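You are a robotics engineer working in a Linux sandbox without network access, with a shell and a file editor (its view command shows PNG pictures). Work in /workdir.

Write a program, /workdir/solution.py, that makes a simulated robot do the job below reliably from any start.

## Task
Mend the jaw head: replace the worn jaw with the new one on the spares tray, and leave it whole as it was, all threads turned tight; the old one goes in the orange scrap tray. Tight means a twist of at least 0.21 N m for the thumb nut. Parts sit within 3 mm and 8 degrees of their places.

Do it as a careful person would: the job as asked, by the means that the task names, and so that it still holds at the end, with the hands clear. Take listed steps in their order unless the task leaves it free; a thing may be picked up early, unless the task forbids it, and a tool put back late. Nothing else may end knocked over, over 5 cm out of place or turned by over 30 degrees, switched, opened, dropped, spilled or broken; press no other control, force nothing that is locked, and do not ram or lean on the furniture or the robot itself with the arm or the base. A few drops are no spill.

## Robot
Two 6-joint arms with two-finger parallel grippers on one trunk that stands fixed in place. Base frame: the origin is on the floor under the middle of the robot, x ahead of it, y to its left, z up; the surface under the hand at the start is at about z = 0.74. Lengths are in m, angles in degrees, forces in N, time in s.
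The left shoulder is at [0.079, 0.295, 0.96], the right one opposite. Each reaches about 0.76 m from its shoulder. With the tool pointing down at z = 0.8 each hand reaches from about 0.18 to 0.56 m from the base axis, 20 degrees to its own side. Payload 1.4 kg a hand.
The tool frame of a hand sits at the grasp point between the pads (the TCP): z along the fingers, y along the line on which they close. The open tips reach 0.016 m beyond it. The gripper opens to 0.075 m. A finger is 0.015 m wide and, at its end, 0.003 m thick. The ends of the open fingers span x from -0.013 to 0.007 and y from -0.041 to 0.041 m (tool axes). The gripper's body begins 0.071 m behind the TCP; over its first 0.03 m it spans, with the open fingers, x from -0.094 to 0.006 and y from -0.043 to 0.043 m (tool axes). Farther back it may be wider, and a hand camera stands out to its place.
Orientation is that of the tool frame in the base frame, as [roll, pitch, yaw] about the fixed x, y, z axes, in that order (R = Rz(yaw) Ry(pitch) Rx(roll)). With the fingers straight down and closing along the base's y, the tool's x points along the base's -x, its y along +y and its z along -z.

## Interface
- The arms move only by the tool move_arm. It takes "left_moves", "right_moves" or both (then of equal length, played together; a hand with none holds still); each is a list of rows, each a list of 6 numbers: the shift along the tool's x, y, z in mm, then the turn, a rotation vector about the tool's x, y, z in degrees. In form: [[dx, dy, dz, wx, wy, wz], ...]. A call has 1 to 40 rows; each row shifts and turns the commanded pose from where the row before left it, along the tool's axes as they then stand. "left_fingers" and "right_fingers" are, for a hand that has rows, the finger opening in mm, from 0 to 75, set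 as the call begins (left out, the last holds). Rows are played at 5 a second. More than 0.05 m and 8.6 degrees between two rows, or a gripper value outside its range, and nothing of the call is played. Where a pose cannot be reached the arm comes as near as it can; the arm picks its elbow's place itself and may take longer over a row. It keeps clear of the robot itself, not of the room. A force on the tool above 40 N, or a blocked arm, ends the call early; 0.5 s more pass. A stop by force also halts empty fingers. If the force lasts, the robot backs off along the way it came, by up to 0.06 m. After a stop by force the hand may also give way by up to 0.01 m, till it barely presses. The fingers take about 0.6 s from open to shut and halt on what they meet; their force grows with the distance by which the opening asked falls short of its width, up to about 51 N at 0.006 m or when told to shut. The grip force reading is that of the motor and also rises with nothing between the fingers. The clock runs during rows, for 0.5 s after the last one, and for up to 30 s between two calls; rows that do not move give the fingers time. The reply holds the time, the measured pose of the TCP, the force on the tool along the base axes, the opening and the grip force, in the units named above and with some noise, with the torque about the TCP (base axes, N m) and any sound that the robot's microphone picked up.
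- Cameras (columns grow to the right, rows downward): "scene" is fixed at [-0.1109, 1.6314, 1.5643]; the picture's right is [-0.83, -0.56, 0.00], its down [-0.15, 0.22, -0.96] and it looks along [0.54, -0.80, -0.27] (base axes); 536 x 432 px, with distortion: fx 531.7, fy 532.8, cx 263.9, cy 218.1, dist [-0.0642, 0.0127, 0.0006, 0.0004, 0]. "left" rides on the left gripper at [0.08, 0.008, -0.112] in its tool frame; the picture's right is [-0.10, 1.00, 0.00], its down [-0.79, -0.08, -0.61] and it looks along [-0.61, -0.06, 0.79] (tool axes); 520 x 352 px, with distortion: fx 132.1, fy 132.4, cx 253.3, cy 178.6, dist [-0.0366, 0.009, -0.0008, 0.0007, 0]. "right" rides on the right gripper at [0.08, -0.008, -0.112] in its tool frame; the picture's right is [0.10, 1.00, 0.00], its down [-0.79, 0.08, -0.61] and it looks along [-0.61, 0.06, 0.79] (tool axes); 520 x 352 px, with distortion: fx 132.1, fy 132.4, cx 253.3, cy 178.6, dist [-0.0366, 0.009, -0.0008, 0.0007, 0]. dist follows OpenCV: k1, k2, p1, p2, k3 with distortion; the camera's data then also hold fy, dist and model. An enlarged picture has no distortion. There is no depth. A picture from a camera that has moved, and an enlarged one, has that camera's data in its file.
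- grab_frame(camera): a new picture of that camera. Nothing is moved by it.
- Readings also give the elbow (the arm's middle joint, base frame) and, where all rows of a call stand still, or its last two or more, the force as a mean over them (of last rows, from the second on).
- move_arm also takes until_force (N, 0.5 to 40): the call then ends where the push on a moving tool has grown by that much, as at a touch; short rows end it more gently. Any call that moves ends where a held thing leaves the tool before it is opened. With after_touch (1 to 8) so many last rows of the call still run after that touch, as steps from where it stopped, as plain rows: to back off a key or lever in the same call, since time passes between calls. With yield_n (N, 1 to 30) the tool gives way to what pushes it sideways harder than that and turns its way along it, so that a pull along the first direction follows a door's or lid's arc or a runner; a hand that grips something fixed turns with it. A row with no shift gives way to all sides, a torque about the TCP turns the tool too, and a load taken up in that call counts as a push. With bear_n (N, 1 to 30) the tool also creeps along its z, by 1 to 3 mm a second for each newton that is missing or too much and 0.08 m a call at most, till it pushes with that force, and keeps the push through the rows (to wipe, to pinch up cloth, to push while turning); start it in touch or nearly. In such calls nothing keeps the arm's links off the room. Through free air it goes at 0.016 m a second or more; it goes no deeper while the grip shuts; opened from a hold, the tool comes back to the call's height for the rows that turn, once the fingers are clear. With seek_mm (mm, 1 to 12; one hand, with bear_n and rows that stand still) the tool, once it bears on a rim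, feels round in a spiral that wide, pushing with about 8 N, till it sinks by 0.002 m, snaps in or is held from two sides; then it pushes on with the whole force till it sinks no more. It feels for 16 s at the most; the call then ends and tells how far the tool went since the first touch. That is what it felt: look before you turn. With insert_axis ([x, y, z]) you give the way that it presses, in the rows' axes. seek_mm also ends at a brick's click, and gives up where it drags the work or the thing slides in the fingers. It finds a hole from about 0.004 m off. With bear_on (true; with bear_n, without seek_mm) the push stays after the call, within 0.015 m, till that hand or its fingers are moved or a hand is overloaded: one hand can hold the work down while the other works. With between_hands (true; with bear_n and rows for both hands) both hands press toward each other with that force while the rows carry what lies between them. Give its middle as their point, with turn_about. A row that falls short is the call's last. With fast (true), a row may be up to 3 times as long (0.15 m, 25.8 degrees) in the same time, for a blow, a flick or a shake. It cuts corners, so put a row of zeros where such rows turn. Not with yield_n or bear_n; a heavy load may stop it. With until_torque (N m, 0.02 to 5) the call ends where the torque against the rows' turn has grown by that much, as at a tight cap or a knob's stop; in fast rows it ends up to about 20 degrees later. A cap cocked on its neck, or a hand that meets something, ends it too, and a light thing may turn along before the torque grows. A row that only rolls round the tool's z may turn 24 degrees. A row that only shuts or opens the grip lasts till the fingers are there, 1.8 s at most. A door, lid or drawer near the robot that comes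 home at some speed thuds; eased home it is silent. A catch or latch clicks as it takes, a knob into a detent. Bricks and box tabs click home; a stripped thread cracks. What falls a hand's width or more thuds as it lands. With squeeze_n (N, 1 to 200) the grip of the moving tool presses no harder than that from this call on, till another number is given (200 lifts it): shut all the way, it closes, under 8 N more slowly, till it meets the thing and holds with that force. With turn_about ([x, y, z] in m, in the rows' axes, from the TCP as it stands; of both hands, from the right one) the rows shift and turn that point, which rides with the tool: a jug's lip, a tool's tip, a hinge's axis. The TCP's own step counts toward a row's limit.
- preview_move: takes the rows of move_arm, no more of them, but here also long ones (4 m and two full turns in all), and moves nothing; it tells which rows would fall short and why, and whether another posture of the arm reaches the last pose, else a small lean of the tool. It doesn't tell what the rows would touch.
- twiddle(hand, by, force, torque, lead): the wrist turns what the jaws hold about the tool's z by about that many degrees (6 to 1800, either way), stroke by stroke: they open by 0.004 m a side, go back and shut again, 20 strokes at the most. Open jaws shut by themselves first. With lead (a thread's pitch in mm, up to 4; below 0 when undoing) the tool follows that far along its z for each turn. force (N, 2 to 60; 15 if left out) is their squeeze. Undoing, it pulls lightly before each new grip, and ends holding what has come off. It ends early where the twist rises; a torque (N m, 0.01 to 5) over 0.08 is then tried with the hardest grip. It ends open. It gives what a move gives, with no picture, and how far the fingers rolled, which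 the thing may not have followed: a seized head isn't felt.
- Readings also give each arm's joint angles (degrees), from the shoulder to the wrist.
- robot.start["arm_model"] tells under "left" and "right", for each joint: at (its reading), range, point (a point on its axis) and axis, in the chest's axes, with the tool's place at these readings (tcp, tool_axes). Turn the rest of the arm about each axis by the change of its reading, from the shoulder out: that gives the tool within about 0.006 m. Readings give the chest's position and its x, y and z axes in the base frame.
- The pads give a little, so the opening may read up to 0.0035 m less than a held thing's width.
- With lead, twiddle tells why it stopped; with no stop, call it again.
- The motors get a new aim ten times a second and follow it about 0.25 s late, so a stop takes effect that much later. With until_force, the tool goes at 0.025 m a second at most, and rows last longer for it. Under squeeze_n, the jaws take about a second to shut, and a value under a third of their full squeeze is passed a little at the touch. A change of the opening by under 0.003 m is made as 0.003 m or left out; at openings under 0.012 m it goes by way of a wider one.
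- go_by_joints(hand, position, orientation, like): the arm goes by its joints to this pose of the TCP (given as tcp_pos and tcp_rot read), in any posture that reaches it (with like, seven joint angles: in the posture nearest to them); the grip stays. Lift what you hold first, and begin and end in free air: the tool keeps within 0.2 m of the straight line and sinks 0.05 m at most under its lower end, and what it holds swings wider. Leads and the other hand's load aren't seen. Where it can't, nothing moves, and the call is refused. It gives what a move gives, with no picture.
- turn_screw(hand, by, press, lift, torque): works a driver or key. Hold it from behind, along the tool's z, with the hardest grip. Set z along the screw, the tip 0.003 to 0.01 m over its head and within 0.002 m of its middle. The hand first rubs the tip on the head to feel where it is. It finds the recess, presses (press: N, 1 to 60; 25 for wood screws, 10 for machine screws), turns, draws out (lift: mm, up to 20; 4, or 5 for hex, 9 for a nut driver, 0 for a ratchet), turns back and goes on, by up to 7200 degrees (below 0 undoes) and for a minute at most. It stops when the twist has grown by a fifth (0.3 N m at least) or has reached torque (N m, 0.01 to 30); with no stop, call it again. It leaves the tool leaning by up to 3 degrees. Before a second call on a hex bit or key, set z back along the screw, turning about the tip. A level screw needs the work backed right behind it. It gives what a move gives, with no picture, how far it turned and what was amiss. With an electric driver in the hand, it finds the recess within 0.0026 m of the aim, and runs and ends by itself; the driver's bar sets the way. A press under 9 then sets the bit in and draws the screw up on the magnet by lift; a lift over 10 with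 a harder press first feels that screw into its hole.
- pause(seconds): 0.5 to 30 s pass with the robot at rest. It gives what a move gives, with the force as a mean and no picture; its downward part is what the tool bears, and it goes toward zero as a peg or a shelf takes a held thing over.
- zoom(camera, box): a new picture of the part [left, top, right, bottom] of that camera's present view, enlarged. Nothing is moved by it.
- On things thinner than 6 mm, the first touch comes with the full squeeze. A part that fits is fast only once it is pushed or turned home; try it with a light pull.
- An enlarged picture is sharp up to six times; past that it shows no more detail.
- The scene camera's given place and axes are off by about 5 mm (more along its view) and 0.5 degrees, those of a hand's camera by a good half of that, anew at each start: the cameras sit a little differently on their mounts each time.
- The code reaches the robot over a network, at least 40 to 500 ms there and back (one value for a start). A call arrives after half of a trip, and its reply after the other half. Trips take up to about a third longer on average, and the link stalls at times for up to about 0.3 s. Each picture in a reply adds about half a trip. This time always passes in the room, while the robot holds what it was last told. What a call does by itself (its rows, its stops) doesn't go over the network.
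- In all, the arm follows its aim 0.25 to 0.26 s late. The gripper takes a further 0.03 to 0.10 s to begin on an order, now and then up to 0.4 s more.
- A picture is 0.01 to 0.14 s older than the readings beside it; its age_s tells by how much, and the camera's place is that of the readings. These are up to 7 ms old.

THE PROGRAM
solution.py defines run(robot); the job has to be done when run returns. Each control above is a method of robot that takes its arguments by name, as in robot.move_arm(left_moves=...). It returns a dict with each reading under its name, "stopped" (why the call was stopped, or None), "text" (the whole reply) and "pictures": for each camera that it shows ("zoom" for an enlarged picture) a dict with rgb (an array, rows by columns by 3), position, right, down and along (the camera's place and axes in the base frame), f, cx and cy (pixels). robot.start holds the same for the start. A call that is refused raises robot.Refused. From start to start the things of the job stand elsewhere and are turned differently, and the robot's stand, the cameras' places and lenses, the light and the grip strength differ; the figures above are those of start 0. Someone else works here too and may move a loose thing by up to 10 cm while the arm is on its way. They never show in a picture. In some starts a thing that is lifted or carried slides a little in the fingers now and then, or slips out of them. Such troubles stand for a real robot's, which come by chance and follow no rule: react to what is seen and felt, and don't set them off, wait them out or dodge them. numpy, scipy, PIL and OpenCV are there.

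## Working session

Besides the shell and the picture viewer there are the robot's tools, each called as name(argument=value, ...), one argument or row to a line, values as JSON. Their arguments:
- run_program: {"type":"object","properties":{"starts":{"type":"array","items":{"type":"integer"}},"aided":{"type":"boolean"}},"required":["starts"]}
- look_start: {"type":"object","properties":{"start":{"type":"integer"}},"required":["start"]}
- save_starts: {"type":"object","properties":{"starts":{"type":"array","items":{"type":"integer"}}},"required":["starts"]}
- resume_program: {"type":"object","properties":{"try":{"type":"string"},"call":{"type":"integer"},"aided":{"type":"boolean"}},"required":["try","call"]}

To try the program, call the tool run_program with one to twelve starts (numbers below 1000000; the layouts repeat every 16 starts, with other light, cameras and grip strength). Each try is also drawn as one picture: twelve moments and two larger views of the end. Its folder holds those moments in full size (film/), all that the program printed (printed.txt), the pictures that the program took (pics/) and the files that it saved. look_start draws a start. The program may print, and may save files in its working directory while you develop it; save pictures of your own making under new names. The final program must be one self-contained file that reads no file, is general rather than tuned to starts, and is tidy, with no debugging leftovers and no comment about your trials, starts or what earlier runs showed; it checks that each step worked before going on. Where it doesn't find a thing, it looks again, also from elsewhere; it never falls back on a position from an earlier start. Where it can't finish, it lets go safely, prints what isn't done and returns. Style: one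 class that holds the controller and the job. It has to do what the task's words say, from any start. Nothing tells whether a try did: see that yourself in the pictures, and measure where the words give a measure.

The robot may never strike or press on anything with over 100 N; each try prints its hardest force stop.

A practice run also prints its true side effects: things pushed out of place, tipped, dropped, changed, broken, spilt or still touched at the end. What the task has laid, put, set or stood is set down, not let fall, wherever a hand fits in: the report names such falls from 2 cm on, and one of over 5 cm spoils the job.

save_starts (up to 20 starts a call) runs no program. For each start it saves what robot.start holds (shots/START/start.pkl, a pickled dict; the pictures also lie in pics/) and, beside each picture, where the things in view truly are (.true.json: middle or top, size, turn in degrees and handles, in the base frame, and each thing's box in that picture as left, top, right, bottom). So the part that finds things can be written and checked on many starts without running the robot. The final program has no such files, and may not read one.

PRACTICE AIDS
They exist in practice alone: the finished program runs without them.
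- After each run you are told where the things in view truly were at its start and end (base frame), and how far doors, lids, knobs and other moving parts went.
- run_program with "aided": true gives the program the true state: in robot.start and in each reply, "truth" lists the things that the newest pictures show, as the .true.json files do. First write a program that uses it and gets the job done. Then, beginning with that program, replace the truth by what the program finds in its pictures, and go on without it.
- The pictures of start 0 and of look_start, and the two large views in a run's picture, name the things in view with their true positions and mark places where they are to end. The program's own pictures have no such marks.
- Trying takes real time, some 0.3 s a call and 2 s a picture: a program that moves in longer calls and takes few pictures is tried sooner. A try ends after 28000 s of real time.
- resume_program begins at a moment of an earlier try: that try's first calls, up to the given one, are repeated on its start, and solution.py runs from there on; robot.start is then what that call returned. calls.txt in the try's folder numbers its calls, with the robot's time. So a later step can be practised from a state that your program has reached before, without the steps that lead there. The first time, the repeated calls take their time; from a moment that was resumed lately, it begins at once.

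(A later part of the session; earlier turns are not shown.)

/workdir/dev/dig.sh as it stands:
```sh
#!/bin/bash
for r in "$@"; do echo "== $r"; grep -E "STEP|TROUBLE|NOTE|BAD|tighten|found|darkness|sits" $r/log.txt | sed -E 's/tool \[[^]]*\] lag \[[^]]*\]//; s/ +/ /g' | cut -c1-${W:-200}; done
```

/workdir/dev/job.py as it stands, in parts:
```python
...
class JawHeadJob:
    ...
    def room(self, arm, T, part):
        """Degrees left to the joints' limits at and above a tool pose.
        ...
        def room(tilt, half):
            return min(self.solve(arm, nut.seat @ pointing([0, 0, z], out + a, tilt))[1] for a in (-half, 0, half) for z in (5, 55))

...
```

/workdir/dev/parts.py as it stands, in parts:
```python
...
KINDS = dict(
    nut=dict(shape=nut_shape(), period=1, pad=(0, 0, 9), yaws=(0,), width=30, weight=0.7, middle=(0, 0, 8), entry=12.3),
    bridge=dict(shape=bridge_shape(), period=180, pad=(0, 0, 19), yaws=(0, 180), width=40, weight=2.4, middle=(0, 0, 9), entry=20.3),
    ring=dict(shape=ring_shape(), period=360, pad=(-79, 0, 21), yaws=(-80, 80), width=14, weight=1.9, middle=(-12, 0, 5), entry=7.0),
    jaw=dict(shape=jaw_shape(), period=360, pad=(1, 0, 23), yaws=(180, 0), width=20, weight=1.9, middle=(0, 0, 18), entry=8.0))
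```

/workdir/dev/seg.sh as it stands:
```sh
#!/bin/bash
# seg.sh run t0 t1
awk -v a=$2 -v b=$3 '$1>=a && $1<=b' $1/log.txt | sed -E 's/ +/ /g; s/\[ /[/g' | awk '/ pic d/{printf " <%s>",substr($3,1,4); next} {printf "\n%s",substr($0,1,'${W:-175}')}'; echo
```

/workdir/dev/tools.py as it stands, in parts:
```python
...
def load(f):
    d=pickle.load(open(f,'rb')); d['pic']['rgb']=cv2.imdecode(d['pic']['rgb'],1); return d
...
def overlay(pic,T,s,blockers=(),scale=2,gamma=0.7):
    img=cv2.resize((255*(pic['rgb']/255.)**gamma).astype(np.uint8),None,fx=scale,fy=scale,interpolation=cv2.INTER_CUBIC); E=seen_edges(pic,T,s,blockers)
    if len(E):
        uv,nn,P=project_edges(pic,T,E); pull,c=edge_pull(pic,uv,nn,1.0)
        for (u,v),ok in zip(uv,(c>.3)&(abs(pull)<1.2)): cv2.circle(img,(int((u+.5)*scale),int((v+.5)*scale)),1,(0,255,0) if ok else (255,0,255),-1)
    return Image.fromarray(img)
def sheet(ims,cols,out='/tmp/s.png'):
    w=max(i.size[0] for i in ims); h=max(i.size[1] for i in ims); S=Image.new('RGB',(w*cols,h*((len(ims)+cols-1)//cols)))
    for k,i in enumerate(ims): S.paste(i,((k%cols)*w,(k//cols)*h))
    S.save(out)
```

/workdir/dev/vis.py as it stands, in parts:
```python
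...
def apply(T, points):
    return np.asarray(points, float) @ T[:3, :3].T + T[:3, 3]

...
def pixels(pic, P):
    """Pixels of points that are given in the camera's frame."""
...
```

```bash
cd /workdir; W=170 dev/dig.sh runs/013_start0 runs/013_start1 | head -150; ls runs/013_start0 | grep -v '^d[0-9]' | head -40
```

```text
== runs/013_start0
 0.0 STEP 0 find the head and the trays
 38.6 STEP 1 find the new jaw
 74.8 found new jaw 0.97 127 [ -58.25 -345.88 2.09 0.25 -0.46 -13.43]
 74.8 pic d018_found_new_jaw
 74.8 STEP 2 take thumb nut 1 off
 409.1 STEP 3 take thumb nut 2 off
 679.9 STEP 4 take the funnel bridge off
 716.7 STEP 5 take the cam ring off
 737.4 NOTE F [-2.0, -0.1, -0.5] T [-0.11, -0.01, -0.02] gap 14.2 50.6 left hand out of reach, approached as far as the arm can: row 14 (row 14: the arm can't take that p
 737.4 TROUBLE the left arm was stopped on its way
 759.5 STEP 6 tell which jaw is worn
 766.4 darkness [-0.12 0.12 0.46 -0.22]
 772.7 darkness [-0.05 0.01 0.5 -0.01]
 772.7 STEP 7 take the worn jaw out
 805.2 NOTE F [1.1, 0.1, -2.1] T [0.01, 0.01, -0.03] gap 19.8 51.0 left hand out of reach, approached as far as the arm can: row 3 (row 3: the arm would meet the robot's 
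 805.2 TROUBLE the left arm was stopped on its way
 830.6 STEP 8 put the new jaw in
 855.9 NOTE F [1.1, 0.8, -0.4] T [-0.02, -0.04, -0.05] gap 0.0 39.5 heard: thud stopped in row 14 (right hand): the held thing left the tool; the commanded pose is now th
 855.9 TROUBLE the new jaw slipped out of the fingers
 866.8 found new jaw 0.93 127 [-167.72 -258.63 -2.2 0.03 -0.42 53.73]
 866.8 pic d080_found_new_jaw
 925.2 sits [-0.42 0.3 0.78 -0.48 0.42 -0.85]
 933.6 sits [-0.42 0.14 0.43 0.25 0.71 -1.04]
 933.6 STEP 9 put the cam ring back
 992.0 sits [ 0.84 0.17 0.6 0.05 -0.42 0.19]
1000.4 sits [ 0.83 0.29 0.34 -0.1 -0.04 0.2 ]
1000.4 STEP 10 put the funnel bridge back
1059.9 sits [ 0.38 0.41 -0.04 0.24 -0.42 -0.18]
1068.3 sits [ 0.58 0.34 -0.26 0.23 -0.49 -0.14]
1068.3 STEP 11 screw thumb nut 1 on
1092.0 NOTE F [-1.1, 0.6, -0.9] T [-0.04, 0.02, -0.02] gap 0.0 39.7 stopped in row 4 (left hand): the held thing left the tool; the commanded pose is now the measured one
1092.0 TROUBLE the thumb nut 1 slipped out of the fingers
1102.5 found thumb nut 1 0.89 71 [-186.95 -20.89 -5.2 -0.24 0.19 -16.43]
1102.5 pic d134_found_thumb_nut_1
1467.6 tighten thumb nut 1 height 68.76 idle [-0.02 0.02 0.02 0.02 0.01] twists [0.29 0.45]
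1470.7 STEP 12 screw thumb nut 2 on
1766.3 tighten thumb nut 2 height 73.37 idle [ 0.01 0. -0.02 -0.02 0. ] twists [0.31 0.5 ]
1769.2 STEP 13 check that thumb nut 1 is still tight
1811.0 tighten thumb nut 1 height 68.91 idle [-0.01 0. 0.02 0.01 0. ] twists [0.16 0.19 0.2 0.1 0.24 0.29 0.36 0.37]
1814.1 STEP 14 put the worn jaw in the scrap tray
1866.4 STEP 15 draw the hands clear
== runs/013_start1
 0.0 STEP 0 find the head and the trays
 39.1 STEP 1 find the new jaw
 76.4 found new jaw 0.97 127 [-116.91 -312.51 2.01 -0.01 -0.69 35.96]
 76.4 pic d018_found_new_jaw
 76.4 STEP 2 take thumb nut 1 off
 458.1 NOTE F [0.6, -1.3, -0.4] T [0.01, 0.0, 0.03] gap 0.0 5.9 stopped in row 8 (left hand): the held thing left the tool; the commanded pose is now the measured one
 458.1 TROUBLE the thumb nut 1 slipped out of the fingers
 469.4 found thumb nut 1 0.9 72 [-85.88 39.27 -4.24 -0.05 0.04 32.49]
 469.4 pic d053_found_thumb_nut_1
 469.4 STEP 3 take thumb nut 2 off
 743.8 NOTE F [-1.9, -0.1, 0.1] T [0.01, -0.04, 0.0] gap 0.0 12.8 heard: thud stopped in row 6 (left hand): the held thing left the tool; the commanded pose is now the me
 743.8 TROUBLE the thumb nut 2 slipped out of the fingers
 756.3 found thumb nut 2 0.71 68 [-13.87 104.06 9.61 -0.08 -0.02 79.18]
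 756.3 pic d072_found_thumb_nut_2
 764.0 TROUBLE the thumb nut 2 is not where it was
 775.7 found thumb nut 2 0.67 57 [ 1.45 103.38 -7.45 0.05 0.16 -8.94]
 775.7 pic d075_found_thumb_nut_2
 775.7 found thumb nut 2 0.67 58 [ -3.43 103.9 -0.57 0.08 0.11 -1.93]
 775.7 pic d076_found_thumb_nut_2
 782.6 found thumb nut 2 0.72 50 [ 0.15 103.23 -5.29 -0.01 0.01 -1.93]
 782.6 pic d078_found_thumb_nut_2
 782.6 STEP 4 take the funnel bridge off
 825.8 STEP 5 take the cam ring off
 862.6 TROUBLE the cam ring does not stand where it was set down
 876.7 found cam ring 0.66 279 [-186.53 104.64 10.02 -1.1 -0.85 2.5 ]
 876.7 pic d089_found_cam_ring
 876.7 found cam ring 0.68 279 [-186.46 104.65 9.66 -1.05 -1.08 2.53]
 876.7 pic d090_found_cam_ring
 889.2 found cam ring 0.6 286 [-186.01 104.23 8.91 -0.8 -0.52 3.95]
 889.2 pic d092_found_cam_ring
 889.2 found cam ring 0.58 284 [-186.39 103.95 10.11 -0.83 -0.54 4.15]
 889.2 pic d093_found_cam_ring
 902.8 found cam ring 0.54 278 [-187.46 105.67 10.66 -1.12 -0.64 1.8 ]
 902.8 pic d095_found_cam_ring
 902.8 found cam ring 0.45 285 [-186.94 105.23 9.2 0.57 -1.53 -177.2 ]
 902.8 pic d096_found_cam_ring
 915.5 found cam ring 0.63 286 [-187.24 105.35 10.17 -1.08 -1.21 2.52]
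 915.5 pic d098_found_cam_ring
 915.5 found cam ring 0.63 286 [-187.27 105.32 10.34 -1.05 -1.16 2.49]
 915.5 pic d099_found_cam_ring
 915.5 TROUBLE the cam ring was not found
 933.4 found cam ring 0.66 279 [-186.17 104.38 9.33 -0.91 -1.01 2.56]
 933.4 pic d101_found_cam_ring
 933.4 found cam ring 0.65 279 [-186.17 104.41 9.35 -0.96 -0.86 2.57]
 933.4 pic d102_found_cam_ring
 946.6 found cam ring 0.6 282 [-187.07 103.7 11.28 -0.43 -0.59 4.31]
 946.6 pic d104_found_cam_ring
 946.6 found cam ring 0.62 288 [-186.32 103.99 9.73 -0.76 -0.2 3.89]
 946.6 pic d105_found_cam_ring
 960.7 found cam ring 0.57 277 [-187.72 106.01 10.79 -0.98 -0.63 1.6 ]
 960.7 pic d107_found_cam_ring
 960.7 found cam ring 0.46 287 [-187.69 107.48 12.86 -0.56 0.12 93.34]
 960.7 pic d108_found_cam_ring
 973.0 found cam ring 0.66 290 [-187.51 105.22 9.23 -0.9 -1.01 2.47]
 973.0 pic d110_found_cam_ring
 973.0 found cam ring 0.65 290 [-187.55 105.21 9.27 -0.92 -0.92 2.41]
 973.0 pic d111_found_cam_ring
 973.0 TROUBLE the cam ring was not found
 990.5 found cam ring 0.67 280 [-186.92 104.6 9.9 -1.24 -1.04 2.44]
 990.5 pic d113_found_cam_ring
 990.5 found cam ring 0.65 279 [-186.86 104.54 9.36 -1.09 -1.1 2.48]
 990.5 pic d114_found_cam_ring
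1003.8 found cam ring 0.58 284 [-186.18 103.76 10.57 -0.71 -0.78 4.14]
1003.8 pic d116_found_cam_ring
1003.8 found cam ring 0.59 288 [-185.79 103.93 9.49 -1.1 -0.62 3.94]
1003.8 pic d117_found_cam_ring
1017.7 found cam ring 0.55 281 [-187.33 106.57 10.94 -0.73 -0.52 2.92]
1017.7 pic d119_found_cam_ring
1017.7 found cam ring 0.58 277 [-187.63 106.12 10.75 -1.06 -0.48 1.85]
1017.7 pic d120_found_cam_ring
1031.0 found cam ring 0.62 290 [-187.49 105.05 9.94 -1.05 -1.18 2.56]
1031.0 pic d122_found_cam_ring
1031.0 found cam ring 0.62 290 [-187.5 105.04 9.97 -1.1 -1.14 2.56]
1031.0 pic d123_found_cam_ring
1031.0 TROUBLE the cam ring was not found
1048.7 found cam ring 0.64 279 [-186.54 104.25 9.93 -0.99 -0.8 2.46]
1048.7 pic d125_found_cam_ring
1048.7 found cam ring 0.65 279 [-186.3 104.18 7.79 -0.81 -0.98 2.62]
1048.7 pic d126_found_cam_ring
1062.3 found cam ring 0.6 284 [-185.91 103.83 9.56 -0.6 -0.61 4.23]
1062.3 pic d128_found_cam_ring
1062.3 found cam ring 0.59 284 [-186.21 103.68 10.57 -0.65 -0.63 4.27]
1062.3 pic d129_found_cam_ring
1076.6 found cam ring 0.6 277 [-187.48 105.83 10.79 -1.06 -0.66 1.71]
1076.6 pic d131_found_cam_ring
1076.6 found cam ring 0.47 286 [-187.4 106.57 11.91 -0.98 0.22 93.17]
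1076.6 pic d132_found_cam_ring
1089.5 found cam ring 0.63 290 [-187.21 104.8 10.26 -0.93 -1.08 2.49]
1089.5 pic d134_found_cam_ring
1089.5 found cam ring 0.64 290 [-187.25 104.83 10.28 -0.91 -1.08 2.58]
1089.5 pic d135_found_cam_ring
1089.5 TROUBLE the cam ring was not found
calls.txt
ck_1.txt
ck_10.txt
ck_11.txt
ck_12.txt
ck_13.txt
ck_14.txt
ck_15.txt
ck_16.txt
ck_2.txt
ck_3.txt
ck_4.txt
ck_5.txt
ck_6.txt
ck_7.txt
ck_8.txt
ck_9.txt
film
film.png
log.txt
pics
printed.txt
solution.py
```

```bash
cd /workdir; W=150 dev/dig.sh runs/013_start4 | tail -32 | cut -c1-170; grep -n "turned" runs/013_start4/log.txt | awk '$2>1300' | sed -E 's/ +/ /g; s/\[ /[/g' | cut -c1-170 | tail -28
```

```text
 48.8 found new jaw 0.98 127 [ -46.24 -310.71 5.72 -1.07 -0.48 -20.46]
 48.8 pic d012_found_new_jaw
 48.8 STEP 2 take thumb nut 1 off
 362.1 STEP 3 take thumb nut 2 off
 639.9 STEP 4 take the funnel bridge off
 677.1 STEP 5 take the cam ring off
 714.0 STEP 6 tell which jaw is worn
 721.7 darkness [-0.08 0.08 0.2 -0.19]
 728.1 darkness [-0.01 0.01 0.2 -0.05]
 728.1 STEP 7 take the worn jaw out
 756.6 NOTE F [0.8, 1.8, -1.3] T [-0.11, 0.16, -0.06] gap 19.6 51.6 left hand out of reach, approached as far as the arm can: row 4 (row 4: the arm wo
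 756.6 TROUBLE the left arm was stopped on its way
 782.7 STEP 8 put the new jaw in
 921.2 sits [-0.05 0.61 0.9 -0.74 0.91 -0.62]
 930.0 sits [-0.64 -0.38 1.34 -0.2 0.7 -0.97]
 930.0 STEP 9 put the cam ring back
 978.0 sits [ 0.72 0.07 0.77 -0.09 -0.64 0.29]
 986.5 sits [ 0.65 0.14 0.24 -0.04 -0.19 0.22]
 986.5 STEP 10 put the funnel bridge back
1047.8 sits [ 1.01 0.28 -0.33 0.12 -0.72 -0.03]
1056.3 sits [ 0.86 0.22 -0.2 0.19 -0.23 0.11]
1056.3 STEP 11 screw thumb nut 1 on
1360.4 NOTE F [1.0, -1.6, -1.6] T [-0.05, -0.05, 0.0] gap 0.0 39.3 stopped in row 13 (left hand): the held thing left the tool; the commanded pose is 
1360.4 TROUBLE the thumb nut 1 slipped out of the fingers
1404.6 NOTE F [0.9, -0.7, 0.0] T [-0.03, -0.03, -0.02] gap 0.0 39.3 stopped in row 11 (left hand): the held thing left the tool; the commanded pose is
1404.6 TROUBLE the thumb nut 1 slipped out of the fingers
1434.1 NOTE F [-0.9, 0.4, -1.2] T [0.01, -0.05, 0.0] gap 0.0 4.2 stopped in row 14 (left hand): the held thing left the tool; the commanded pose is no
1434.1 TROUBLE the thumb nut 1 slipped out of the fingers
1463.1 NOTE F [1.7, -1.5, -1.1] T [-0.03, -0.02, 0.01] gap 0.0 36.9 stopped in row 13 (left hand): the held thing left the tool; the commanded pose is
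1463.1 TROUBLE the thumb nut 1 slipped out of the fingers
1492.2 NOTE F [-1.7, -1.0, -0.4] T [-0.02, -0.04, 0.02] gap 0.0 39.4 stopped in row 13 (left hand): the held thing left the tool; the commanded pose i
1492.2 TROUBLE the thumb nut 1 slipped out of the fingers
429:1141.8 turned tool [-0.19 -68.44 100.34] lag [-0.16 -0.06 -1.07 0.37 0.14 0.03] F [-1.6, -0.7, 0.1] T [0.0, -0.11, 0.07] gap 29.1 29.0
430:1156.1 turned tool [-0.49 -70.14 101.69] lag [-0.46 -1.76 0.78 -0.32 -0.26 0.35] F [-1.0, -0.7, 0.1] T [-0.03, -0.08, 0.02] gap 29.4 26.4
431:1170.7 turned tool [-0.4 -70.24 99.48] lag [-0.37 -1.86 -0.93 -0.52 -0.36 0.08] F [-0.5, -1.0, -0.4] T [0.0, 0.14, -0.02] gap 29.7 27.5
432:1184.7 turned tool [-0.39 -69.73 99.99] lag [-0.36 -1.35 0.08 -0.01 -0.55 0.53] F [-0.1, 1.1, -0.7] T [-0.04, 0.09, 0.03] gap 29.1 25.7
437:1204.2 turned tool [-0.73 -68.75 99. ] lag [-0.7 -0.37 -0.26 -0.04 -0.41 0.54] F [0.3, -0.4, -1.2] T [-0.02, -0.03, 0.04] gap 28.8 29.1
438:1218.3 turned tool [-0.63 -69.85 98.5 ] lag [-0.6 -1.47 -0.26 -0.15 -0.32 0.41] F [-1.9, -0.4, -0.4] T [0.02, -0.08, 0.02] gap 29.4 26.4
439:1232.4 turned tool [-0.74 -69.35 98.38] lag [-0.7 -0.97 0.12 -0.35 -0.51 0.27] F [-2.1, -0.1, -0.5] T [0.0, 0.04, 0.05] gap 29.7 30.1
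440:1246.7 turned tool [-0.84 -69.55 97.68] lag [-0.8 -1.17 -0.08 -0.24 -0.61 0.49] F [0.8, -0.1, 0.1] T [-0.03, 0.16, -0.01] gap 29.4 26.3
445:1266.0 turned tool [-0.12 -68.11 97.68] lag [-0.09 0.27 0.34 0.15 -0.1 0.75] F [-1.7, -0.5, -0.3] T [-0.01, -0.06, 0.02] gap 28.8 29.5
446:1280.0 turned tool [-0.03 -68.41 97.07] lag [0. -0.03 0.22 -0.05 -0.21 0.78] F [-0.1, -0.7, -0.9] T [0.03, 0.16, 0.05] gap 29.1 29.4
447:1294.2 turned tool [-0.23 -68.21 97.07] lag [-0.2 0.17 0.73 0.05 -0.29 0.5 ] F [-0.9, 0.0, 0.3] T [0.0, 0.16, 0.02] gap 29.4 26.0
448:1308.2 turned tool [-0.33 -68.5 96.46] lag [-0.3 -0.12 0.62 -0.04 -0.4 0.83] F [-0.7, 0.0, 0.4] T [0.01, 0.1, 0.0] gap 29.7 26.1
453:1327.6 turned tool [-0.32 -67.72 94.85] lag [-0.29 0.66 -0.48 0.36 -0.29 0.7 ] F [-0.2, -0.2, 0.3] T [-0.07, 0.15, -0.03] gap 28.8 29.7
459:1348.1 turned tool [-0.7 -68.71 93.3 ] lag [-0.67 -0.33 -1.43 0.25 -0.15 0.51] F [-1.6, 0.5, -0.4] T [0.07, 0.1, -0.02] gap 29.1 29.5
469:1391.9 turned tool [-0.72 -67.44 90.4 ] lag [-0.69 0.94 -3.64 0.47 0.25 1.39] F [-0.7, -0.1, -0.5] T [0.0, -0.06, 0.2] gap 29.4 28.9
```

```bash
cd /workdir; W=165 dev/seg.sh runs/013_start4 1255 1436; grep -n "turned" runs/013_start3/log.txt | awk '$2>1000' | sed -E 's/ +/ /g; s/\[ /[/g' | cut -c1-170 | awk 'NR>14 && NR<22'; grep -E "measure thumb" runs/013_start3/log.txt | awk '$1>1000' | sed -E 's/ +/ /g; s/\[ /[/g' | cut -c1-150 | tail -32
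```

```text
1256.6 head left 0.97 550 [-0.11 -0.65 -0.05 0. -0.11 -0.17] <d144>
1256.6 measure thumb nut 1 0.9 71 [-0.25 0.09 0.08 0. -0. -0. ] at [-0.25 -69.91 75.93 0. -0. -0. ] <d145>
1266.0 turned tool [-0.12 -68.11 97.68] lag [-0.09 0.27 0.34 0.15 -0.1 0.75] F [-1.7, -0.5, -0.3] T [-0.01, -0.06, 0.02] gap 28.8 29.5
1280.0 turned tool [-0.03 -68.41 97.07] lag [0. -0.03 0.22 -0.05 -0.21 0.78] F [-0.1, -0.7, -0.9] T [0.03, 0.16, 0.05] gap 29.1 29.4
1294.2 turned tool [-0.23 -68.21 97.07] lag [-0.2 0.17 0.73 0.05 -0.29 0.5 ] F [-0.9, 0.0, 0.3] T [0.0, 0.16, 0.02] gap 29.4 26.0
1308.2 turned tool [-0.33 -68.5 96.46] lag [-0.3 -0.12 0.62 -0.04 -0.4 0.83] F [-0.7, 0.0, 0.4] T [0.01, 0.1, 0.0] gap 29.7 26.1
1318.2 head left 0.96 551 [-0.02 0.2 0.13 -0.01 0. 0. ] <d146>
1318.2 measure thumb nut 1 0.9 71 [-0.2 0.07 -0.02 0. -0. -0. ] at [-0.2 -69.93 73.91 0. -0. -0. ] <d147>
1327.6 turned tool [-0.32 -67.72 94.85] lag [-0.29 0.66 -0.48 0.36 -0.29 0.7 ] F [-0.2, -0.2, 0.3] T [-0.07, 0.15, -0.03] gap 28.8 29.7
1333.9 LAG tool [-0.2 -70.29 97.51] lag [0.72 1.04 2.68 -0.18 -0.66 -0.08] F [-0.3, 0.9, 0.6] T [0.0, -0.02, 0.02] gap 42.0 0.0
1338.6 head left 0.97 562 [0.02 0.51 0.07 0.01 0.05 0.14] <d148>
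1338.6 measure thumb nut 1 0.92 71 [-0.25 0.12 -0.09 0. -0. -0. ] at [-0.25 -69.88 73.31 0. -0. -0. ] <d149>
1348.1 turned tool [-0.7 -68.71 93.3 ] lag [-0.67 -0.33 -1.43 0.25 -0.15 0.51] F [-1.6, 0.5, -0.4] T [0.07, 0.1, -0.02] gap 29.1 29.5
1360.4 NOTE tool [15.22 -77.41 98.02] lag [1.7 1.44 -4.41 0.9 0.89 0.55] F [1.0, -1.6, -1.6] T [-0.05, -0.05, 0.0] gap 0.0 39.3 stopped in row 13 (left hand): the he
1360.4 TROUBLE the thumb nut 1 slipped out of the fingers
1365.8 strokes (np.float64(-16.8720143588404), 15, 72)
1372.6 head left 0.9 343 [-1.05 0.76 -1.41 -0.31 0.77 0.4 ] <d150>
1382.4 head left 0.93 525 [0.48 -1.14 1.4 0.18 -0.7 -0.32] <d151>
1382.4 measure thumb nut 1 0.93 71 [-0.27 0.09 -3.46 0. -0. -0. ] at [-0.27 -69.91 72.63 0. -0. -0. ] <d152>
1391.9 turned tool [-0.72 -67.44 90.4 ] lag [-0.69 0.94 -3.64 0.47 0.25 1.39] F [-0.7, -0.1, -0.5] T [0.0, -0.06, 0.2] gap 29.4 28.9
1404.6 NOTE tool [19.64 -75.74 98.65] lag [0.47 0.44 -1.73 0.13 -0.07 -0.06] F [0.9, -0.7, 0.0] T [-0.03, -0.03, -0.02] gap 0.0 39.3 stopped in row 11 (left hand): t
1404.6 TROUBLE the thumb nut 1 slipped out of the fingers
1410.0 strokes (np.float64(-16.8720143588404), 15, 72)
1417.2 head left 0.9 352 [-0.86 -0.43 -1.08 -0.38 0.63 0.24] <d153>
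1426.1 head left 0.94 526 [0.3 0.46 1.19 0.42 -0.6 -0.22] <d154>
1426.1 measure thumb nut 1 0.94 71 [-0.29 0.09 -4.53 0. -0. -0. ] at [-0.29 -69.91 72.54 0. -0. -0. ] <d155>
1434.1 NOTE tool [18.2 -80.13 98.63] lag [4.26 -0.75 0.58 -0.28 -0.88 0.05] F [-0.9, 0.4, -1.2] T [0.01, -0.05, 0.0] gap 0.0 4.2 stopped in row 14 (left hand): the h
1434.1 TROUBLE the thumb nut 1 slipped out of the fingers
558:1558.1 turned tool [-4.44 69.18 101.6 ] lag [-0.7 -0.02 0.85 0.35 0.38 0.48] F [-0.6, -1.3, 0.5] T [0.16, -0.12, 0.03] gap 29.1 25.9
564:1576.0 turned tool [-5. 69.08 101.02] lag [-1.26 -0.12 0.64 0.26 0.49 0.4 ] F [-0.4, -1.8, -0.2] T [0.14, -0.11, 0.04] gap 29.5 26.7
569:1592.8 turned tool [-5.01 69.46 100.42] lag [-1.28 0.26 0.3 0.33 0.45 0.1 ] F [-0.5, -1.1, -0.4] T [0.15, -0.13, 0.06] gap 29.5 26.8
570:1604.4 turned tool [-3.86 69.45 100.08] lag [-0.13 0.26 0.3 0.6 -0.11 0.6 ] F [-0.4, 0.7, -0.1] T [-0.24, 0.22, 0.01] gap 29.1 31.5
576:1622.2 turned tool [-3.49 69.45 100.68] lag [0.24 0.25 1.2 0.2 0.48 0.09] F [-1.9, -1.4, -0.6] T [0.07, -0.13, 0.01] gap 28.8 25.9
577:1633.7 turned tool [-3.05 69.59 101.06] lag [0.69 0.39 1.91 0.29 -0.11 0.5 ] F [-2.9, -1.5, -0.2] T [0.12, -0.06, 0.06] gap 29.1 25.5
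582:1650.4 turned tool [-4.66 69.27 100.46] lag [-0.93 0.08 1.69 0.39 0.45 0.09] F [-0.9, -1.1, 0.0] T [0.06, -0.01, 0.03] gap 29.5 26.2
1351.0 measure thumb nut 1 0.94 71 [-0.22 -0.1 0.02 -0. -0. 0. ] at [-0.22 -70.1 75.01 -0. -0. 0. ]
1389.2 measure thumb nut 1 0.96 71 [-0.21 -0.12 -0.11 -0. -0. 0. ] at [-0.21 -70.12 73.72 -0. -0. 0. ]
1420.0 measure thumb nut 1 0.92 71 [-0.39 -0.12 -0.38 0. -0. -0. ] at [-0.39 -70.12 72.75 0. -0. -0. ]
1436.2 measure thumb nut 2 1.0 72 [1.23 2.18 -0.24 -0.03 -0.15 0. ] at [-149.88 -12.09 0.13 0.07 -0.15 72.43]
1442.0 measure thumb nut 2 0.97 72 [-1.38 -0.14 1.05 0.16 -0.5 -0. ] at [-150.16 -13.45 1.17 0.52 -0.48 72.43]
1446.9 measure thumb nut 2 0.93 72 [0.22 -0.11 -0.27 0.26 -0.07 -0. ] at [-149.99 -13.27 0.9 0.79 -0.38 72.43]
1458.2 measure thumb nut 2 0.92 50 [-0.27 1.12 -0.17 0.4 3.46 0. ] at [-1.66 65.66 96.8 -3.16 3.58 107.76]
1463.6 measure thumb nut 2 0.98 50 [-0.11 0. 0.04 -0.07 0.05 -0. ] at [-0.16 69.25 91.24 -0.2 0.03 107.85]
1468.8 measure thumb nut 2 0.96 50 [-0.02 -0.01 0.01 -0.05 -0.01 -0. ] at [0.15 70.45 89.33 0.01 0.11 108.22]
1475.1 measure thumb nut 2 1.0 50 [0.16 0.01 -0.03 0.09 0.14 0. ] at [3.87 75.35 85.62 0.23 -1.77 107.85]
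1480.8 measure thumb nut 2 0.98 50 [-0.08 0. 0.04 -0.04 0.01 0. ] at [-0.16 70.87 88.31 -0.07 -0.08 108.02]
1486.0 measure thumb nut 2 0.98 50 [-0.14 -0. 0.06 -0.03 0.03 0. ] at [0.44 70.47 86.39 -0.24 0.04 108.08]
1491.2 measure thumb nut 2 0.98 50 [-0.02 -0.01 0.01 0.04 0.05 -0. ] at [0.17 69.61 90.38 0.13 0.14 107.97]
1497.7 measure thumb nut 2 0.98 50 [-0.09 0.01 0. 0.11 -0.09 0. ] at [-0.77 69.59 80.57 0.28 -0.1 108.06]
1514.2 measure thumb nut 2 0.86 72 [-0.34 -0.17 0.1 0. -0. -0. ] at [-0.34 69.83 80.6 0. -0. -0. ]
1532.0 measure thumb nut 2 0.83 72 [-0.38 -0.21 0.03 0. -0. -0. ] at [-0.38 69.79 80.3 0. -0. -0. ]
1549.9 measure thumb nut 2 0.96 72 [-0.45 -0.25 -0.01 0. -0. -0. ] at [-0.45 69.75 79.95 0. -0. -0. ]
1567.7 measure thumb nut 2 0.9 72 [-0.38 -0.19 -0.04 0. -0. -0. ] at [-0.38 69.81 79.58 0. -0. -0. ]
1584.6 measure thumb nut 2 0.83 72 [-0.37 -0.24 0.07 0. -0. -0. ] at [-0.37 69.76 79.32 0. -0. -0. ]
1614.0 measure thumb nut 2 0.99 72 [-0.48 -0.25 0.03 0. -0. -0. ] at [-0.48 69.75 78.68 0. -0. -0. ]
1642.3 measure thumb nut 2 0.89 72 [-0.4 -0.19 -0.05 0. -0. -0. ] at [-0.4 69.81 77.97 0. -0. -0. ]
1660.0 measure thumb nut 2 0.88 72 [-0.3 -0.2 0.08 0. -0. -0. ] at [-0.3 69.8 77.71 0. -0. -0. ]
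1678.0 measure thumb nut 2 0.82 72 [-0.34 -0.18 -0.03 0. -0. -0. ] at [-0.34 69.82 77.35 0. -0. -0. ]
1695.9 measure thumb nut 2 0.94 72 [-0.36 -0.21 0.07 0. -0. -0. ] at [-0.36 69.79 77.08 0. -0. -0. ]
1712.8 measure thumb nut 2 0.89 72 [-0.43 -0.19 -0.13 0. -0. -0. ] at [-0.43 69.81 76.62 0. -0. -0. ]
1741.8 measure thumb nut 2 0.85 72 [-0.36 -0.15 0.04 0. -0. -0. ] at [-0.36 69.85 75.99 0. -0. -0. ]
1759.8 measure thumb nut 2 0.86 72 [-0.32 -0.18 0.13 0. -0. -0. ] at [-0.32 69.82 75.78 0. -0. -0. ]
1776.5 measure thumb nut 2 0.82 72 [-0.35 -0.13 0.04 0. -0. 0. ] at [-0.35 69.87 75.49 0. -0. 0. ]
1828.8 measure thumb nut 2 0.82 72 [-0.4 -0.17 -0.1 0. 0. -0. ] at [-0.4 69.83 74.05 0. 0. -0. ]
1846.6 measure thumb nut 2 0.9 72 [-0.35 -0.17 0.02 0. -0. -0. ] at [-0.35 69.83 73.73 0. -0. -0. ]
1872.3 measure thumb nut 2 0.76 72 [-0.28 -0.02 0.62 0. -0. -0. ] at [-0.28 69.98 74.03 0. -0. -0. ]
1915.1 measure thumb nut 1 0.94 71 [-0.3 -0.2 -0.03 0. -0. -0. ] at [-0.3 -70.2 72.97 0. -0. -0. ]
```

```bash
cd /workdir; grep -h NOTE runs/013_start0/log.txt runs/013_start4/log.txt | head -3 | sed -E 's/ +/ /g' | cut -c1-900; W=200 dev/seg.sh runs/013_start0 716 760; python3 - <<'E'
import pickle,glob
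f=sorted(glob.glob('/workdir/shots/*/start.pkl'))[0]
s=pickle.load(open(f,'rb')); print(s['arm_model']['left']['range'], s['arm_model']['left']['point']); print(s['text'][-900:])
E
```

```text
 737.4 NOTE tool [ 95.05 153.27 137.17] lag [-4.09 12.76 1.33 1. -1.7 0.03] F [-2.0, -0.1, -0.5] T [-0.11, -0.01, -0.02] gap 14.2 50.6 left hand out of reach, approached as far as the arm can: row 14 (row 14: the arm can't take that pose from this posture; short by 0.01 m and 3.0 degrees)
 805.2 NOTE tool [-244.3 -191.36 41.33] lag [-5.53 -7.3 8.92 -1.59 0.35 -0.39] F [1.1, 0.1, -2.1] T [0.01, 0.01, -0.03] gap 19.8 51.0 left hand out of reach, approached as far as the arm can: row 3 (row 3: the arm would meet the robot's body; short by 0.004 m and 0.0 degrees)
 855.9 NOTE tool [-189.1 -229.95 140.28] lag [ 3.06 3.2 5.22 0.87 -0.9 -0.11] F [1.1, 0.8, -0.4] T [-0.02, -0.04, -0.05] gap 0.0 39.5 heard: thud stopped in row 14 (right hand): the held thing left the tool; the commanded pose is now the measured one

 716.7 measure funnel bridge 0.97 226 [-0.82 0.4 0.56 -0.1 0.49 0.2 ] at [-164.54 151.71 -0.85 0.16 0.5 -59.56] <d064>
 716.7 CHECKPOINT 5 call 287 real 491
 716.7 STEP 5 take the cam ring off
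 716.7 plan cam ring left -80.0 20.0 [0. 0. 56. 0. 0. 0.] True
 723.4 head left 0.95 544 [-0.67 1.74 -0.56 0.17 0.18 -0.03] <d065>
 728.7 head left 0.96 503 [0.06 0.32 -0.09 -0.06 -0.12 0.06] <d066>
 728.7 round tool [-79.8 3.15 87.44] lag [-0.3 0.63 0.26 -0.03 0.07 -0.02] F [-1.2, 0.2, -0.2] T [-0.02, -0.01, 0.0] gap 32.3 0.0
 733.8 lifted tool [-81.8 3.39 100.54] lag [-1. 0.03 -3.68 0.08 0.37 -0.09] F [0.0, -0.5, -2.4] T [-0.01, 0.12, -0.01] gap 14.2 51.0
 737.4 NOTE tool [95.05 153.27 137.17] lag [-4.09 12.76 1.33 1. -1.7 0.03] F [-2.0, -0.1, -0.5] T [-0.11, -0.01, -0.02] gap 14.2 50.6 left hand out of reach, approached as far as the arm can: row 14 (
 737.4 TROUBLE the left arm was stopped on its way
 747.4 measure cam ring 0.95 272 [-0.63 1.15 -0.99 2.33 0.85 0.33] at [89.43 255.5 19.61 1.28 2.51 87.24] <d067>
 751.5 down tool [82.93 176.58 30.99] lag [1.01 0.89 7.75 0.12 -0.05 0.18] F [-1.9, -0.5, 3.1] T [0.03, -0.01, 0.03] gap 14.2 51.3
 759.5 measure cam ring 0.96 286 [0.89 0.02 0.32 -0.14 -0.2 0.09] at [90.46 257.48 1.04 0.04 -0.26 87.12] <d068>
 759.5 CHECKPOINT 6 call 303 real 522
 759.5 STEP 6 tell which jaw is worn
[[-148.0, 173.0], [-88.0, 118.0], [0.0, 0.0], [2.0, 175.0], [-88.0, 88.0], [2.0, 178.0], [-118.0, 118.0]] [[0.06, 0.3, -0.0409], [0.0793, 0.2947, 0.0], [0.0793, 0.2947, 0.0], [0.1333, 0.2799, 0.258], [0.3762, 0.2135, 0.2725], [0.4145, 0.2031, 0.1986], [0.3766, 0.2137, 0.1632]]
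clock: 0.0
left_tcp_pos: [0.3332, 0.2145, 0.9918]
left_tcp_rot: [179.6, 0.3, 180.0]
left_ft_force: [0.4, -0.7, -0.1]
left_ft_torque: [0.0, -0.01, -0.05]
left_finger_gap: 0.0749
left_finger_force: 0.1
left_joint angles: [15.3, 12.3, 0.0, 88.2, 79.4, 90.5, 15.3]
left_elbow: [0.1329, 0.28, 1.218]
right_tcp_pos: [0.2678, -0.0437, 0.9925]
right_tcp_rot: [-179.8, -0.4, -179.9]
right_ft_force: [-0.3, 0.2, -0.3]
right_ft_torque: [0.04, -0.02, 0.0]
right_finger_gap: 0.0749
right_finger_force: 0.1
right_joint angles: [45.4, 20.0, 0.0, 78.2, 82.3, 89.9, 45.3]
right_elbow: [0.1369, -0.221, 1.2081]
chest position: [-0.0002, 0.0, 0.96]
chest axes: [[1.0, -0.0004, 0.0], [0.0004, 1.0, 0.0], [0.0, 0.0, 1.0]]
```

```bash
cd /workdir; cat dev/tools.py dev/sheet.py dev/plansim.py; ls runs/013_start4/d0[5-7]*head*.jpg | tr '\n' ' '; W=120 dev/seg.sh runs/013_start4 713 729
```

```text
import pickle, sys
sys.path.insert(0,'/workdir/dev')
from job import *
from PIL import Image, ImageDraw
np.set_printoptions(precision=2, suppress=True, linewidth=200)
def load(f):
    d=pickle.load(open(f,'rb')); d['pic']['rgb']=cv2.imdecode(d['pic']['rgb'],1); return d
def plan(d,z,half,cell=0.2,mid=(0,0),yaw=0,gamma=0.6,T=None):
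    cam=inv(frame(yaw=yaw))@inv(d['T'] if T is None else T)
    img,seen,grid=plan_view(d['pic'],cam,d['pic']['rgb'],mid,half,cell,z)
    img=(255*(img/255)**gamma*seen[...,None]).astype(np.uint8)   # rows = x, cols = y
    im=Image.fromarray(np.ascontiguousarray(img.transpose(1,0,2)[::-1])); dr=ImageDraw.Draw(im,'RGBA'); n=im.size[0]
    for v in range(-200,201,5):
        u=(v-mid[0]+half)/cell; w=n-1-(v-mid[1]+half)/cell; a=110 if v%10==0 else 40
        dr.line([(u,0),(u,n)],fill=(0,255,255,a)); dr.line([(0,w),(n,w)],fill=(0,255,255,a))
        if v%10==0: dr.text((u+2,2),str(v),fill=(255,255,0,255)); dr.text((2,w),str(v),fill=(255,255,0,255))
    return im
def overlay(pic,T,s,blockers=(),scale=2,gamma=0.7):
    img=cv2.resize((255*(pic['rgb']/255.)**gamma).astype(np.uint8),None,fx=scale,fy=scale,interpolation=cv2.INTER_CUBIC); E=seen_edges(pic,T,s,blockers)
    if len(E):
        uv,nn,P=project_edges(pic,T,E); pull,c=edge_pull(pic,uv,nn,1.0)
        for (u,v),ok in zip(uv,(c>.3)&(abs(pull)<1.2)): cv2.circle(img,(int((u+.5)*scale),int((v+.5)*scale)),1,(0,255,0) if ok else (255,0,255),-1)
    return Image.fromarray(img)
def sheet(ims,cols,out='/tmp/s.png'):
    w=max(i.size[0] for i in ims); h=max(i.size[1] for i in ims); S=Image.new('RGB',(w*cols,h*((len(ims)+cols-1)//cols)))
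    for k,i in enumerate(ims): S.paste(i,((k%cols)*w,(k//cols)*h))
    S.save(out)
import sys
from PIL import Image
def sheet(names,out,c=3,scale=1.0):
    ims=[Image.open(n) if isinstance(n,str) else Image.fromarray(n) for n in names]
    w=int(max(i.size[0] for i in ims)*scale); h=int(max(i.size[1] for i in ims)*scale)
    r=(len(ims)+c-1)//c
    W=Image.new('RGB',(w*c,h*r))
    for j,i in enumerate(ims): W.paste(i.resize((int(i.size[0]*scale),int(i.size[1]*scale)),Image.LANCZOS),((j%c)*w,(j//c)*h))
    W.save(out)
if __name__=='__main__':
    sheet(sys.argv[4:],sys.argv[1],int(sys.argv[2]),float(sys.argv[3]))
"""offline check of the planner on a survey checkpoint"""
import sys,os; sys.path.insert(0,'/workdir/dev'); os.chdir('/tmp')
from tools import *
import job, base64, zlib, time
exec(open('/workdir/dev/dbg.py').read())
def sim(ck, out):
    n,d=pickle.loads(zlib.decompress(base64.b64decode(open(ck).read().split()[1])))
    j=JawHeadJob.__new__(JawHeadJob); j.__dict__.update(d)
    for name,args in (('spares',('green',135,117,16)),('scrap',('orange',146,116,30))):
        t=j.make_tray(name,*args); t.pose=getattr(j,name).pose; setattr(j,name,t)
    j.scrap.pose=frame([115,-300,0],90)
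    j.parts=[p for p in j.parts if p.kind in KINDS]
    for p in j.parts: p.__dict__.update(KINDS[p.kind])
    j.worn=j.jaws[2]; j.new.seat=j.worn.seat; W=j.worker; cams=[]
    def carry(part,goals,ways):
        t=time.time(); arm,grasp,pose,last=j.plan(part,goals,ways)
        print(part.name,arm.side,'yaw',round(bearing(grasp)),'tilt',round(lean(grasp@turn([180,0,0]))),'to',twist(pose)[[0,1,5]].round(),'base',apply(j.head,pose[:3,3])[:2].round(),last,'room',round(j.room(arm,part.pose@grasp,part)),round(j.room(arm,pose@grasp,part)),'t',round(time.time()-t,1))
        return arm,grasp,pose,last
    for part in (*j.nuts,j.bridge,j.ring):
        if part.kind=='nut':
            out_,tilt,half=j.stroke_plan(part); print(tilt,half); part.pose=frame(part.pose[:3,3],out_+half); grasp=pointing([0,0,11.5],0,tilt)
        else: _,grasp,_,_=carry(part,[part.pose],j.ways(part,[W]))
        W.grip=inv(grasp); part.seated=False; t=time.time(); part.pose=j.spot_aside(W,part); print('   aside',twist(part.pose)[[0,1,5]].round(),'base',apply(j.head,part.pose[:3,3])[:2].round(),round(time.time()-t,1))
    _,_,j.worn.pose,_=carry(j.worn,j.scrap_places(),j.ways(j.worn,j.arms)); j.worn.seated=False
    _,_,j.new.pose,last=carry(j.new,[j.new.seat],j.ways(j.new,[W]))
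    img=Image.fromarray(cv2.resize((j.bare[::-1,::-1]*120).astype(np.uint8),None,fx=3,fy=3,interpolation=cv2.INTER_NEAREST)).convert('RGB'); dr=ImageDraw.Draw(img)
    px=lambda P:[((450-y)*.6,(450-x)*.6) for x,y,*_ in P]
    for T,b in j.boxes(None): dr.polygon(px(apply(T,np.c_[rect(b[0,0],b[1,0],b[0,1],b[1,1]),np.zeros(4)])),outline='yellow')
    for p in j.parts: dr.point(px(apply(p.pose,p.shape['edges'][:,:3])),fill='cyan')
    dr.line(px(apply(inv(j.head),[[130,-500,0],[130,500,0]])),fill='red')
    for a in j.arms: (u,v),=px([apply(inv(j.head),a.points[0])]); dr.ellipse([u-5,v-5,u+5,v+5],fill='red')
    out.append(img)
    for part in (j.new,j.ring,j.bridge): carry(part,[part.seat],j.ways(part,[W])); part.seated=True
    carry(j.worn,j.scrap_places(),j.ways(j.worn,j.arms))
out=[]
for ck in sys.argv[1:]:
    print('==',ck)
    try: sim('/workdir/'+ck,out)
    except RuntimeError as e: print('FAIL',e)
sheet(out,4)
runs/013_start4/d051_head.jpg runs/013_start4/d052_head.jpg runs/013_start4/d055_head.jpg runs/013_start4/d056_head.jpg runs/013_start4/d059_head.jpg runs/013_start4/d060_head.jpg runs/013_start4/d061_head.jpg runs/013_start4/d062_head.jpg runs/013_start4/d066_head.jpg runs/013_start4/d068_head.jpg runs/013_start4/d070_head.jpg 
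 714.0 measure cam ring 0.92 286 [0.42 -0.38 0.12 -0.26 0.34 0.01] at [-195.45 -107.26 1.1 -0.34 0.27 30.08] <d058>
 714.0 CHECKPOINT 6 call 278 real 491
 714.0 STEP 6 tell which jaw is worn
 721.7 head left 0.96 693 [0.31 0.33 -0. 0.34 -0.34 0.02] <d059>
 721.7 darkness [-0.08 0.08 0.2 -0.19]
 728.1 head left 0.95 689 [-0.19 0.66 0.12 -0.05 0.08 0.11] <d060>
 728.1 darkness [-0.01 0.01 0.2 -0.05]
 728.1 CHECKPOINT 7 call 282 real 498
 728.1 STEP 7 take the worn jaw out
 728.1 plan worn jaw left 180.0 20.0 [-240. -255. 0. -0. -0. -150.] False
```

```bash
cd /workdir
python3 dev/sheet.py /tmp/s.png 2 1.0 runs/013_start4/d059_head.jpg runs/013_start4/d060_head.jpg $(ls runs/013_start0/d06[9]_head.jpg) runs/013_start1/d053*.jpg
```

```text
(no output)
```

View /tmp/s.png

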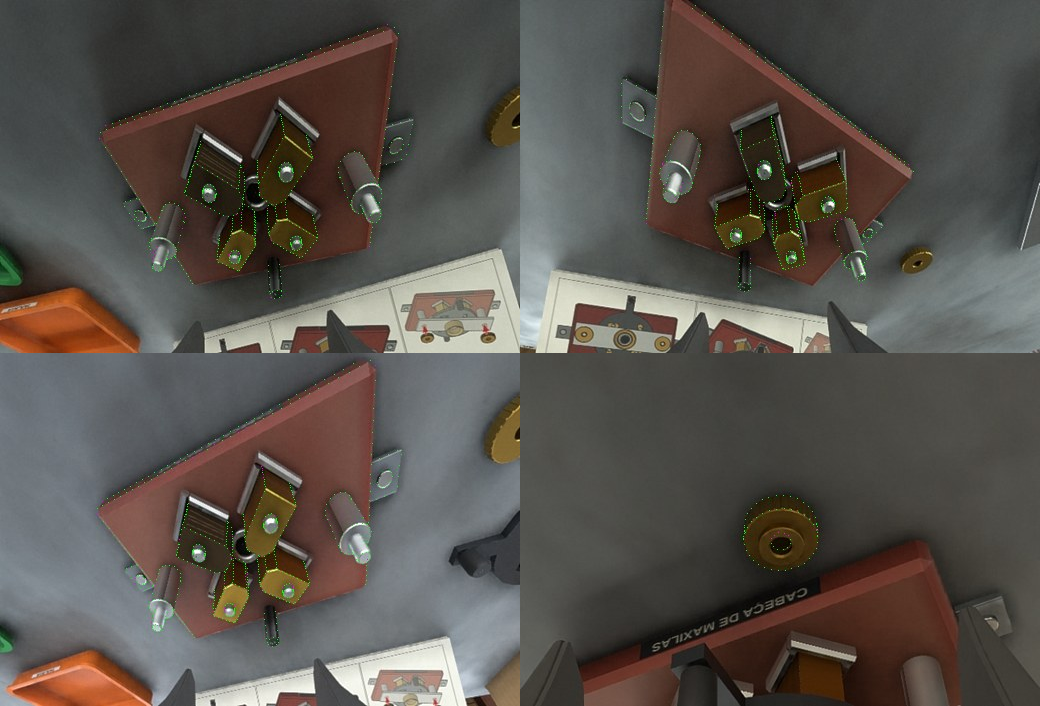

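```bash
cd /workdir; ls runs/013_start0/d13[3-6]*.jpg; ls runs/013_start0/film | tail -4; grep -E "measure thumb nut 1|pic d.*nut_1" runs/013_start0/log.txt | tail -3 | cut -c1-120; python3 - <<'E'
import sys; sys.path.insert(0,'/workdir/dev')
from tools import *
import glob
a=load(glob.glob('runs/013_start0/d134*.pkl')[0]); b=load(sorted(glob.glob('runs/013_start0/d*thumb_nut_1.pkl'))[-1]); c=load(glob.glob('runs/013_start1/d053*.pkl')[0]); e=load(sorted(glob.glob('runs/013_start0/d*thumb_nut_2.pkl'))[-1])
ims=[]
for d in (a,b,c,e):
    im=overlay(d['pic'],d['T'],KINDS['nut']['shape'],scale=3); u,v=pixels(d['pic'],apply(d['T'],[0,0,8]))*3
    ims.append(im.crop((int(u-220),int(v-200),int(u+220),int(v+200))))
sheet(ims,2)
E
```

```text
runs/013_start0/d133_search_thumb_nut_1.jpg
runs/013_start0/d134_found_thumb_nut_1.jpg
runs/013_start0/d135_thumb_nut_1.jpg
runs/013_start0/d136_thumb_nut_1.jpg
08_1068s.png
09_1317s.png
10_1544s.png
11_1870s.png
1461.2    pic d169_thumb_nut_1
1795.9 measure thumb nut 1 0.8 71 [-0.05 -0.29 -4.09  0.   -0.   -0.  ] at [ -0.05 -70.29  68.91   0.    -0.    -0.  ]
1795.9    pic d194_thumb_nut_1
```

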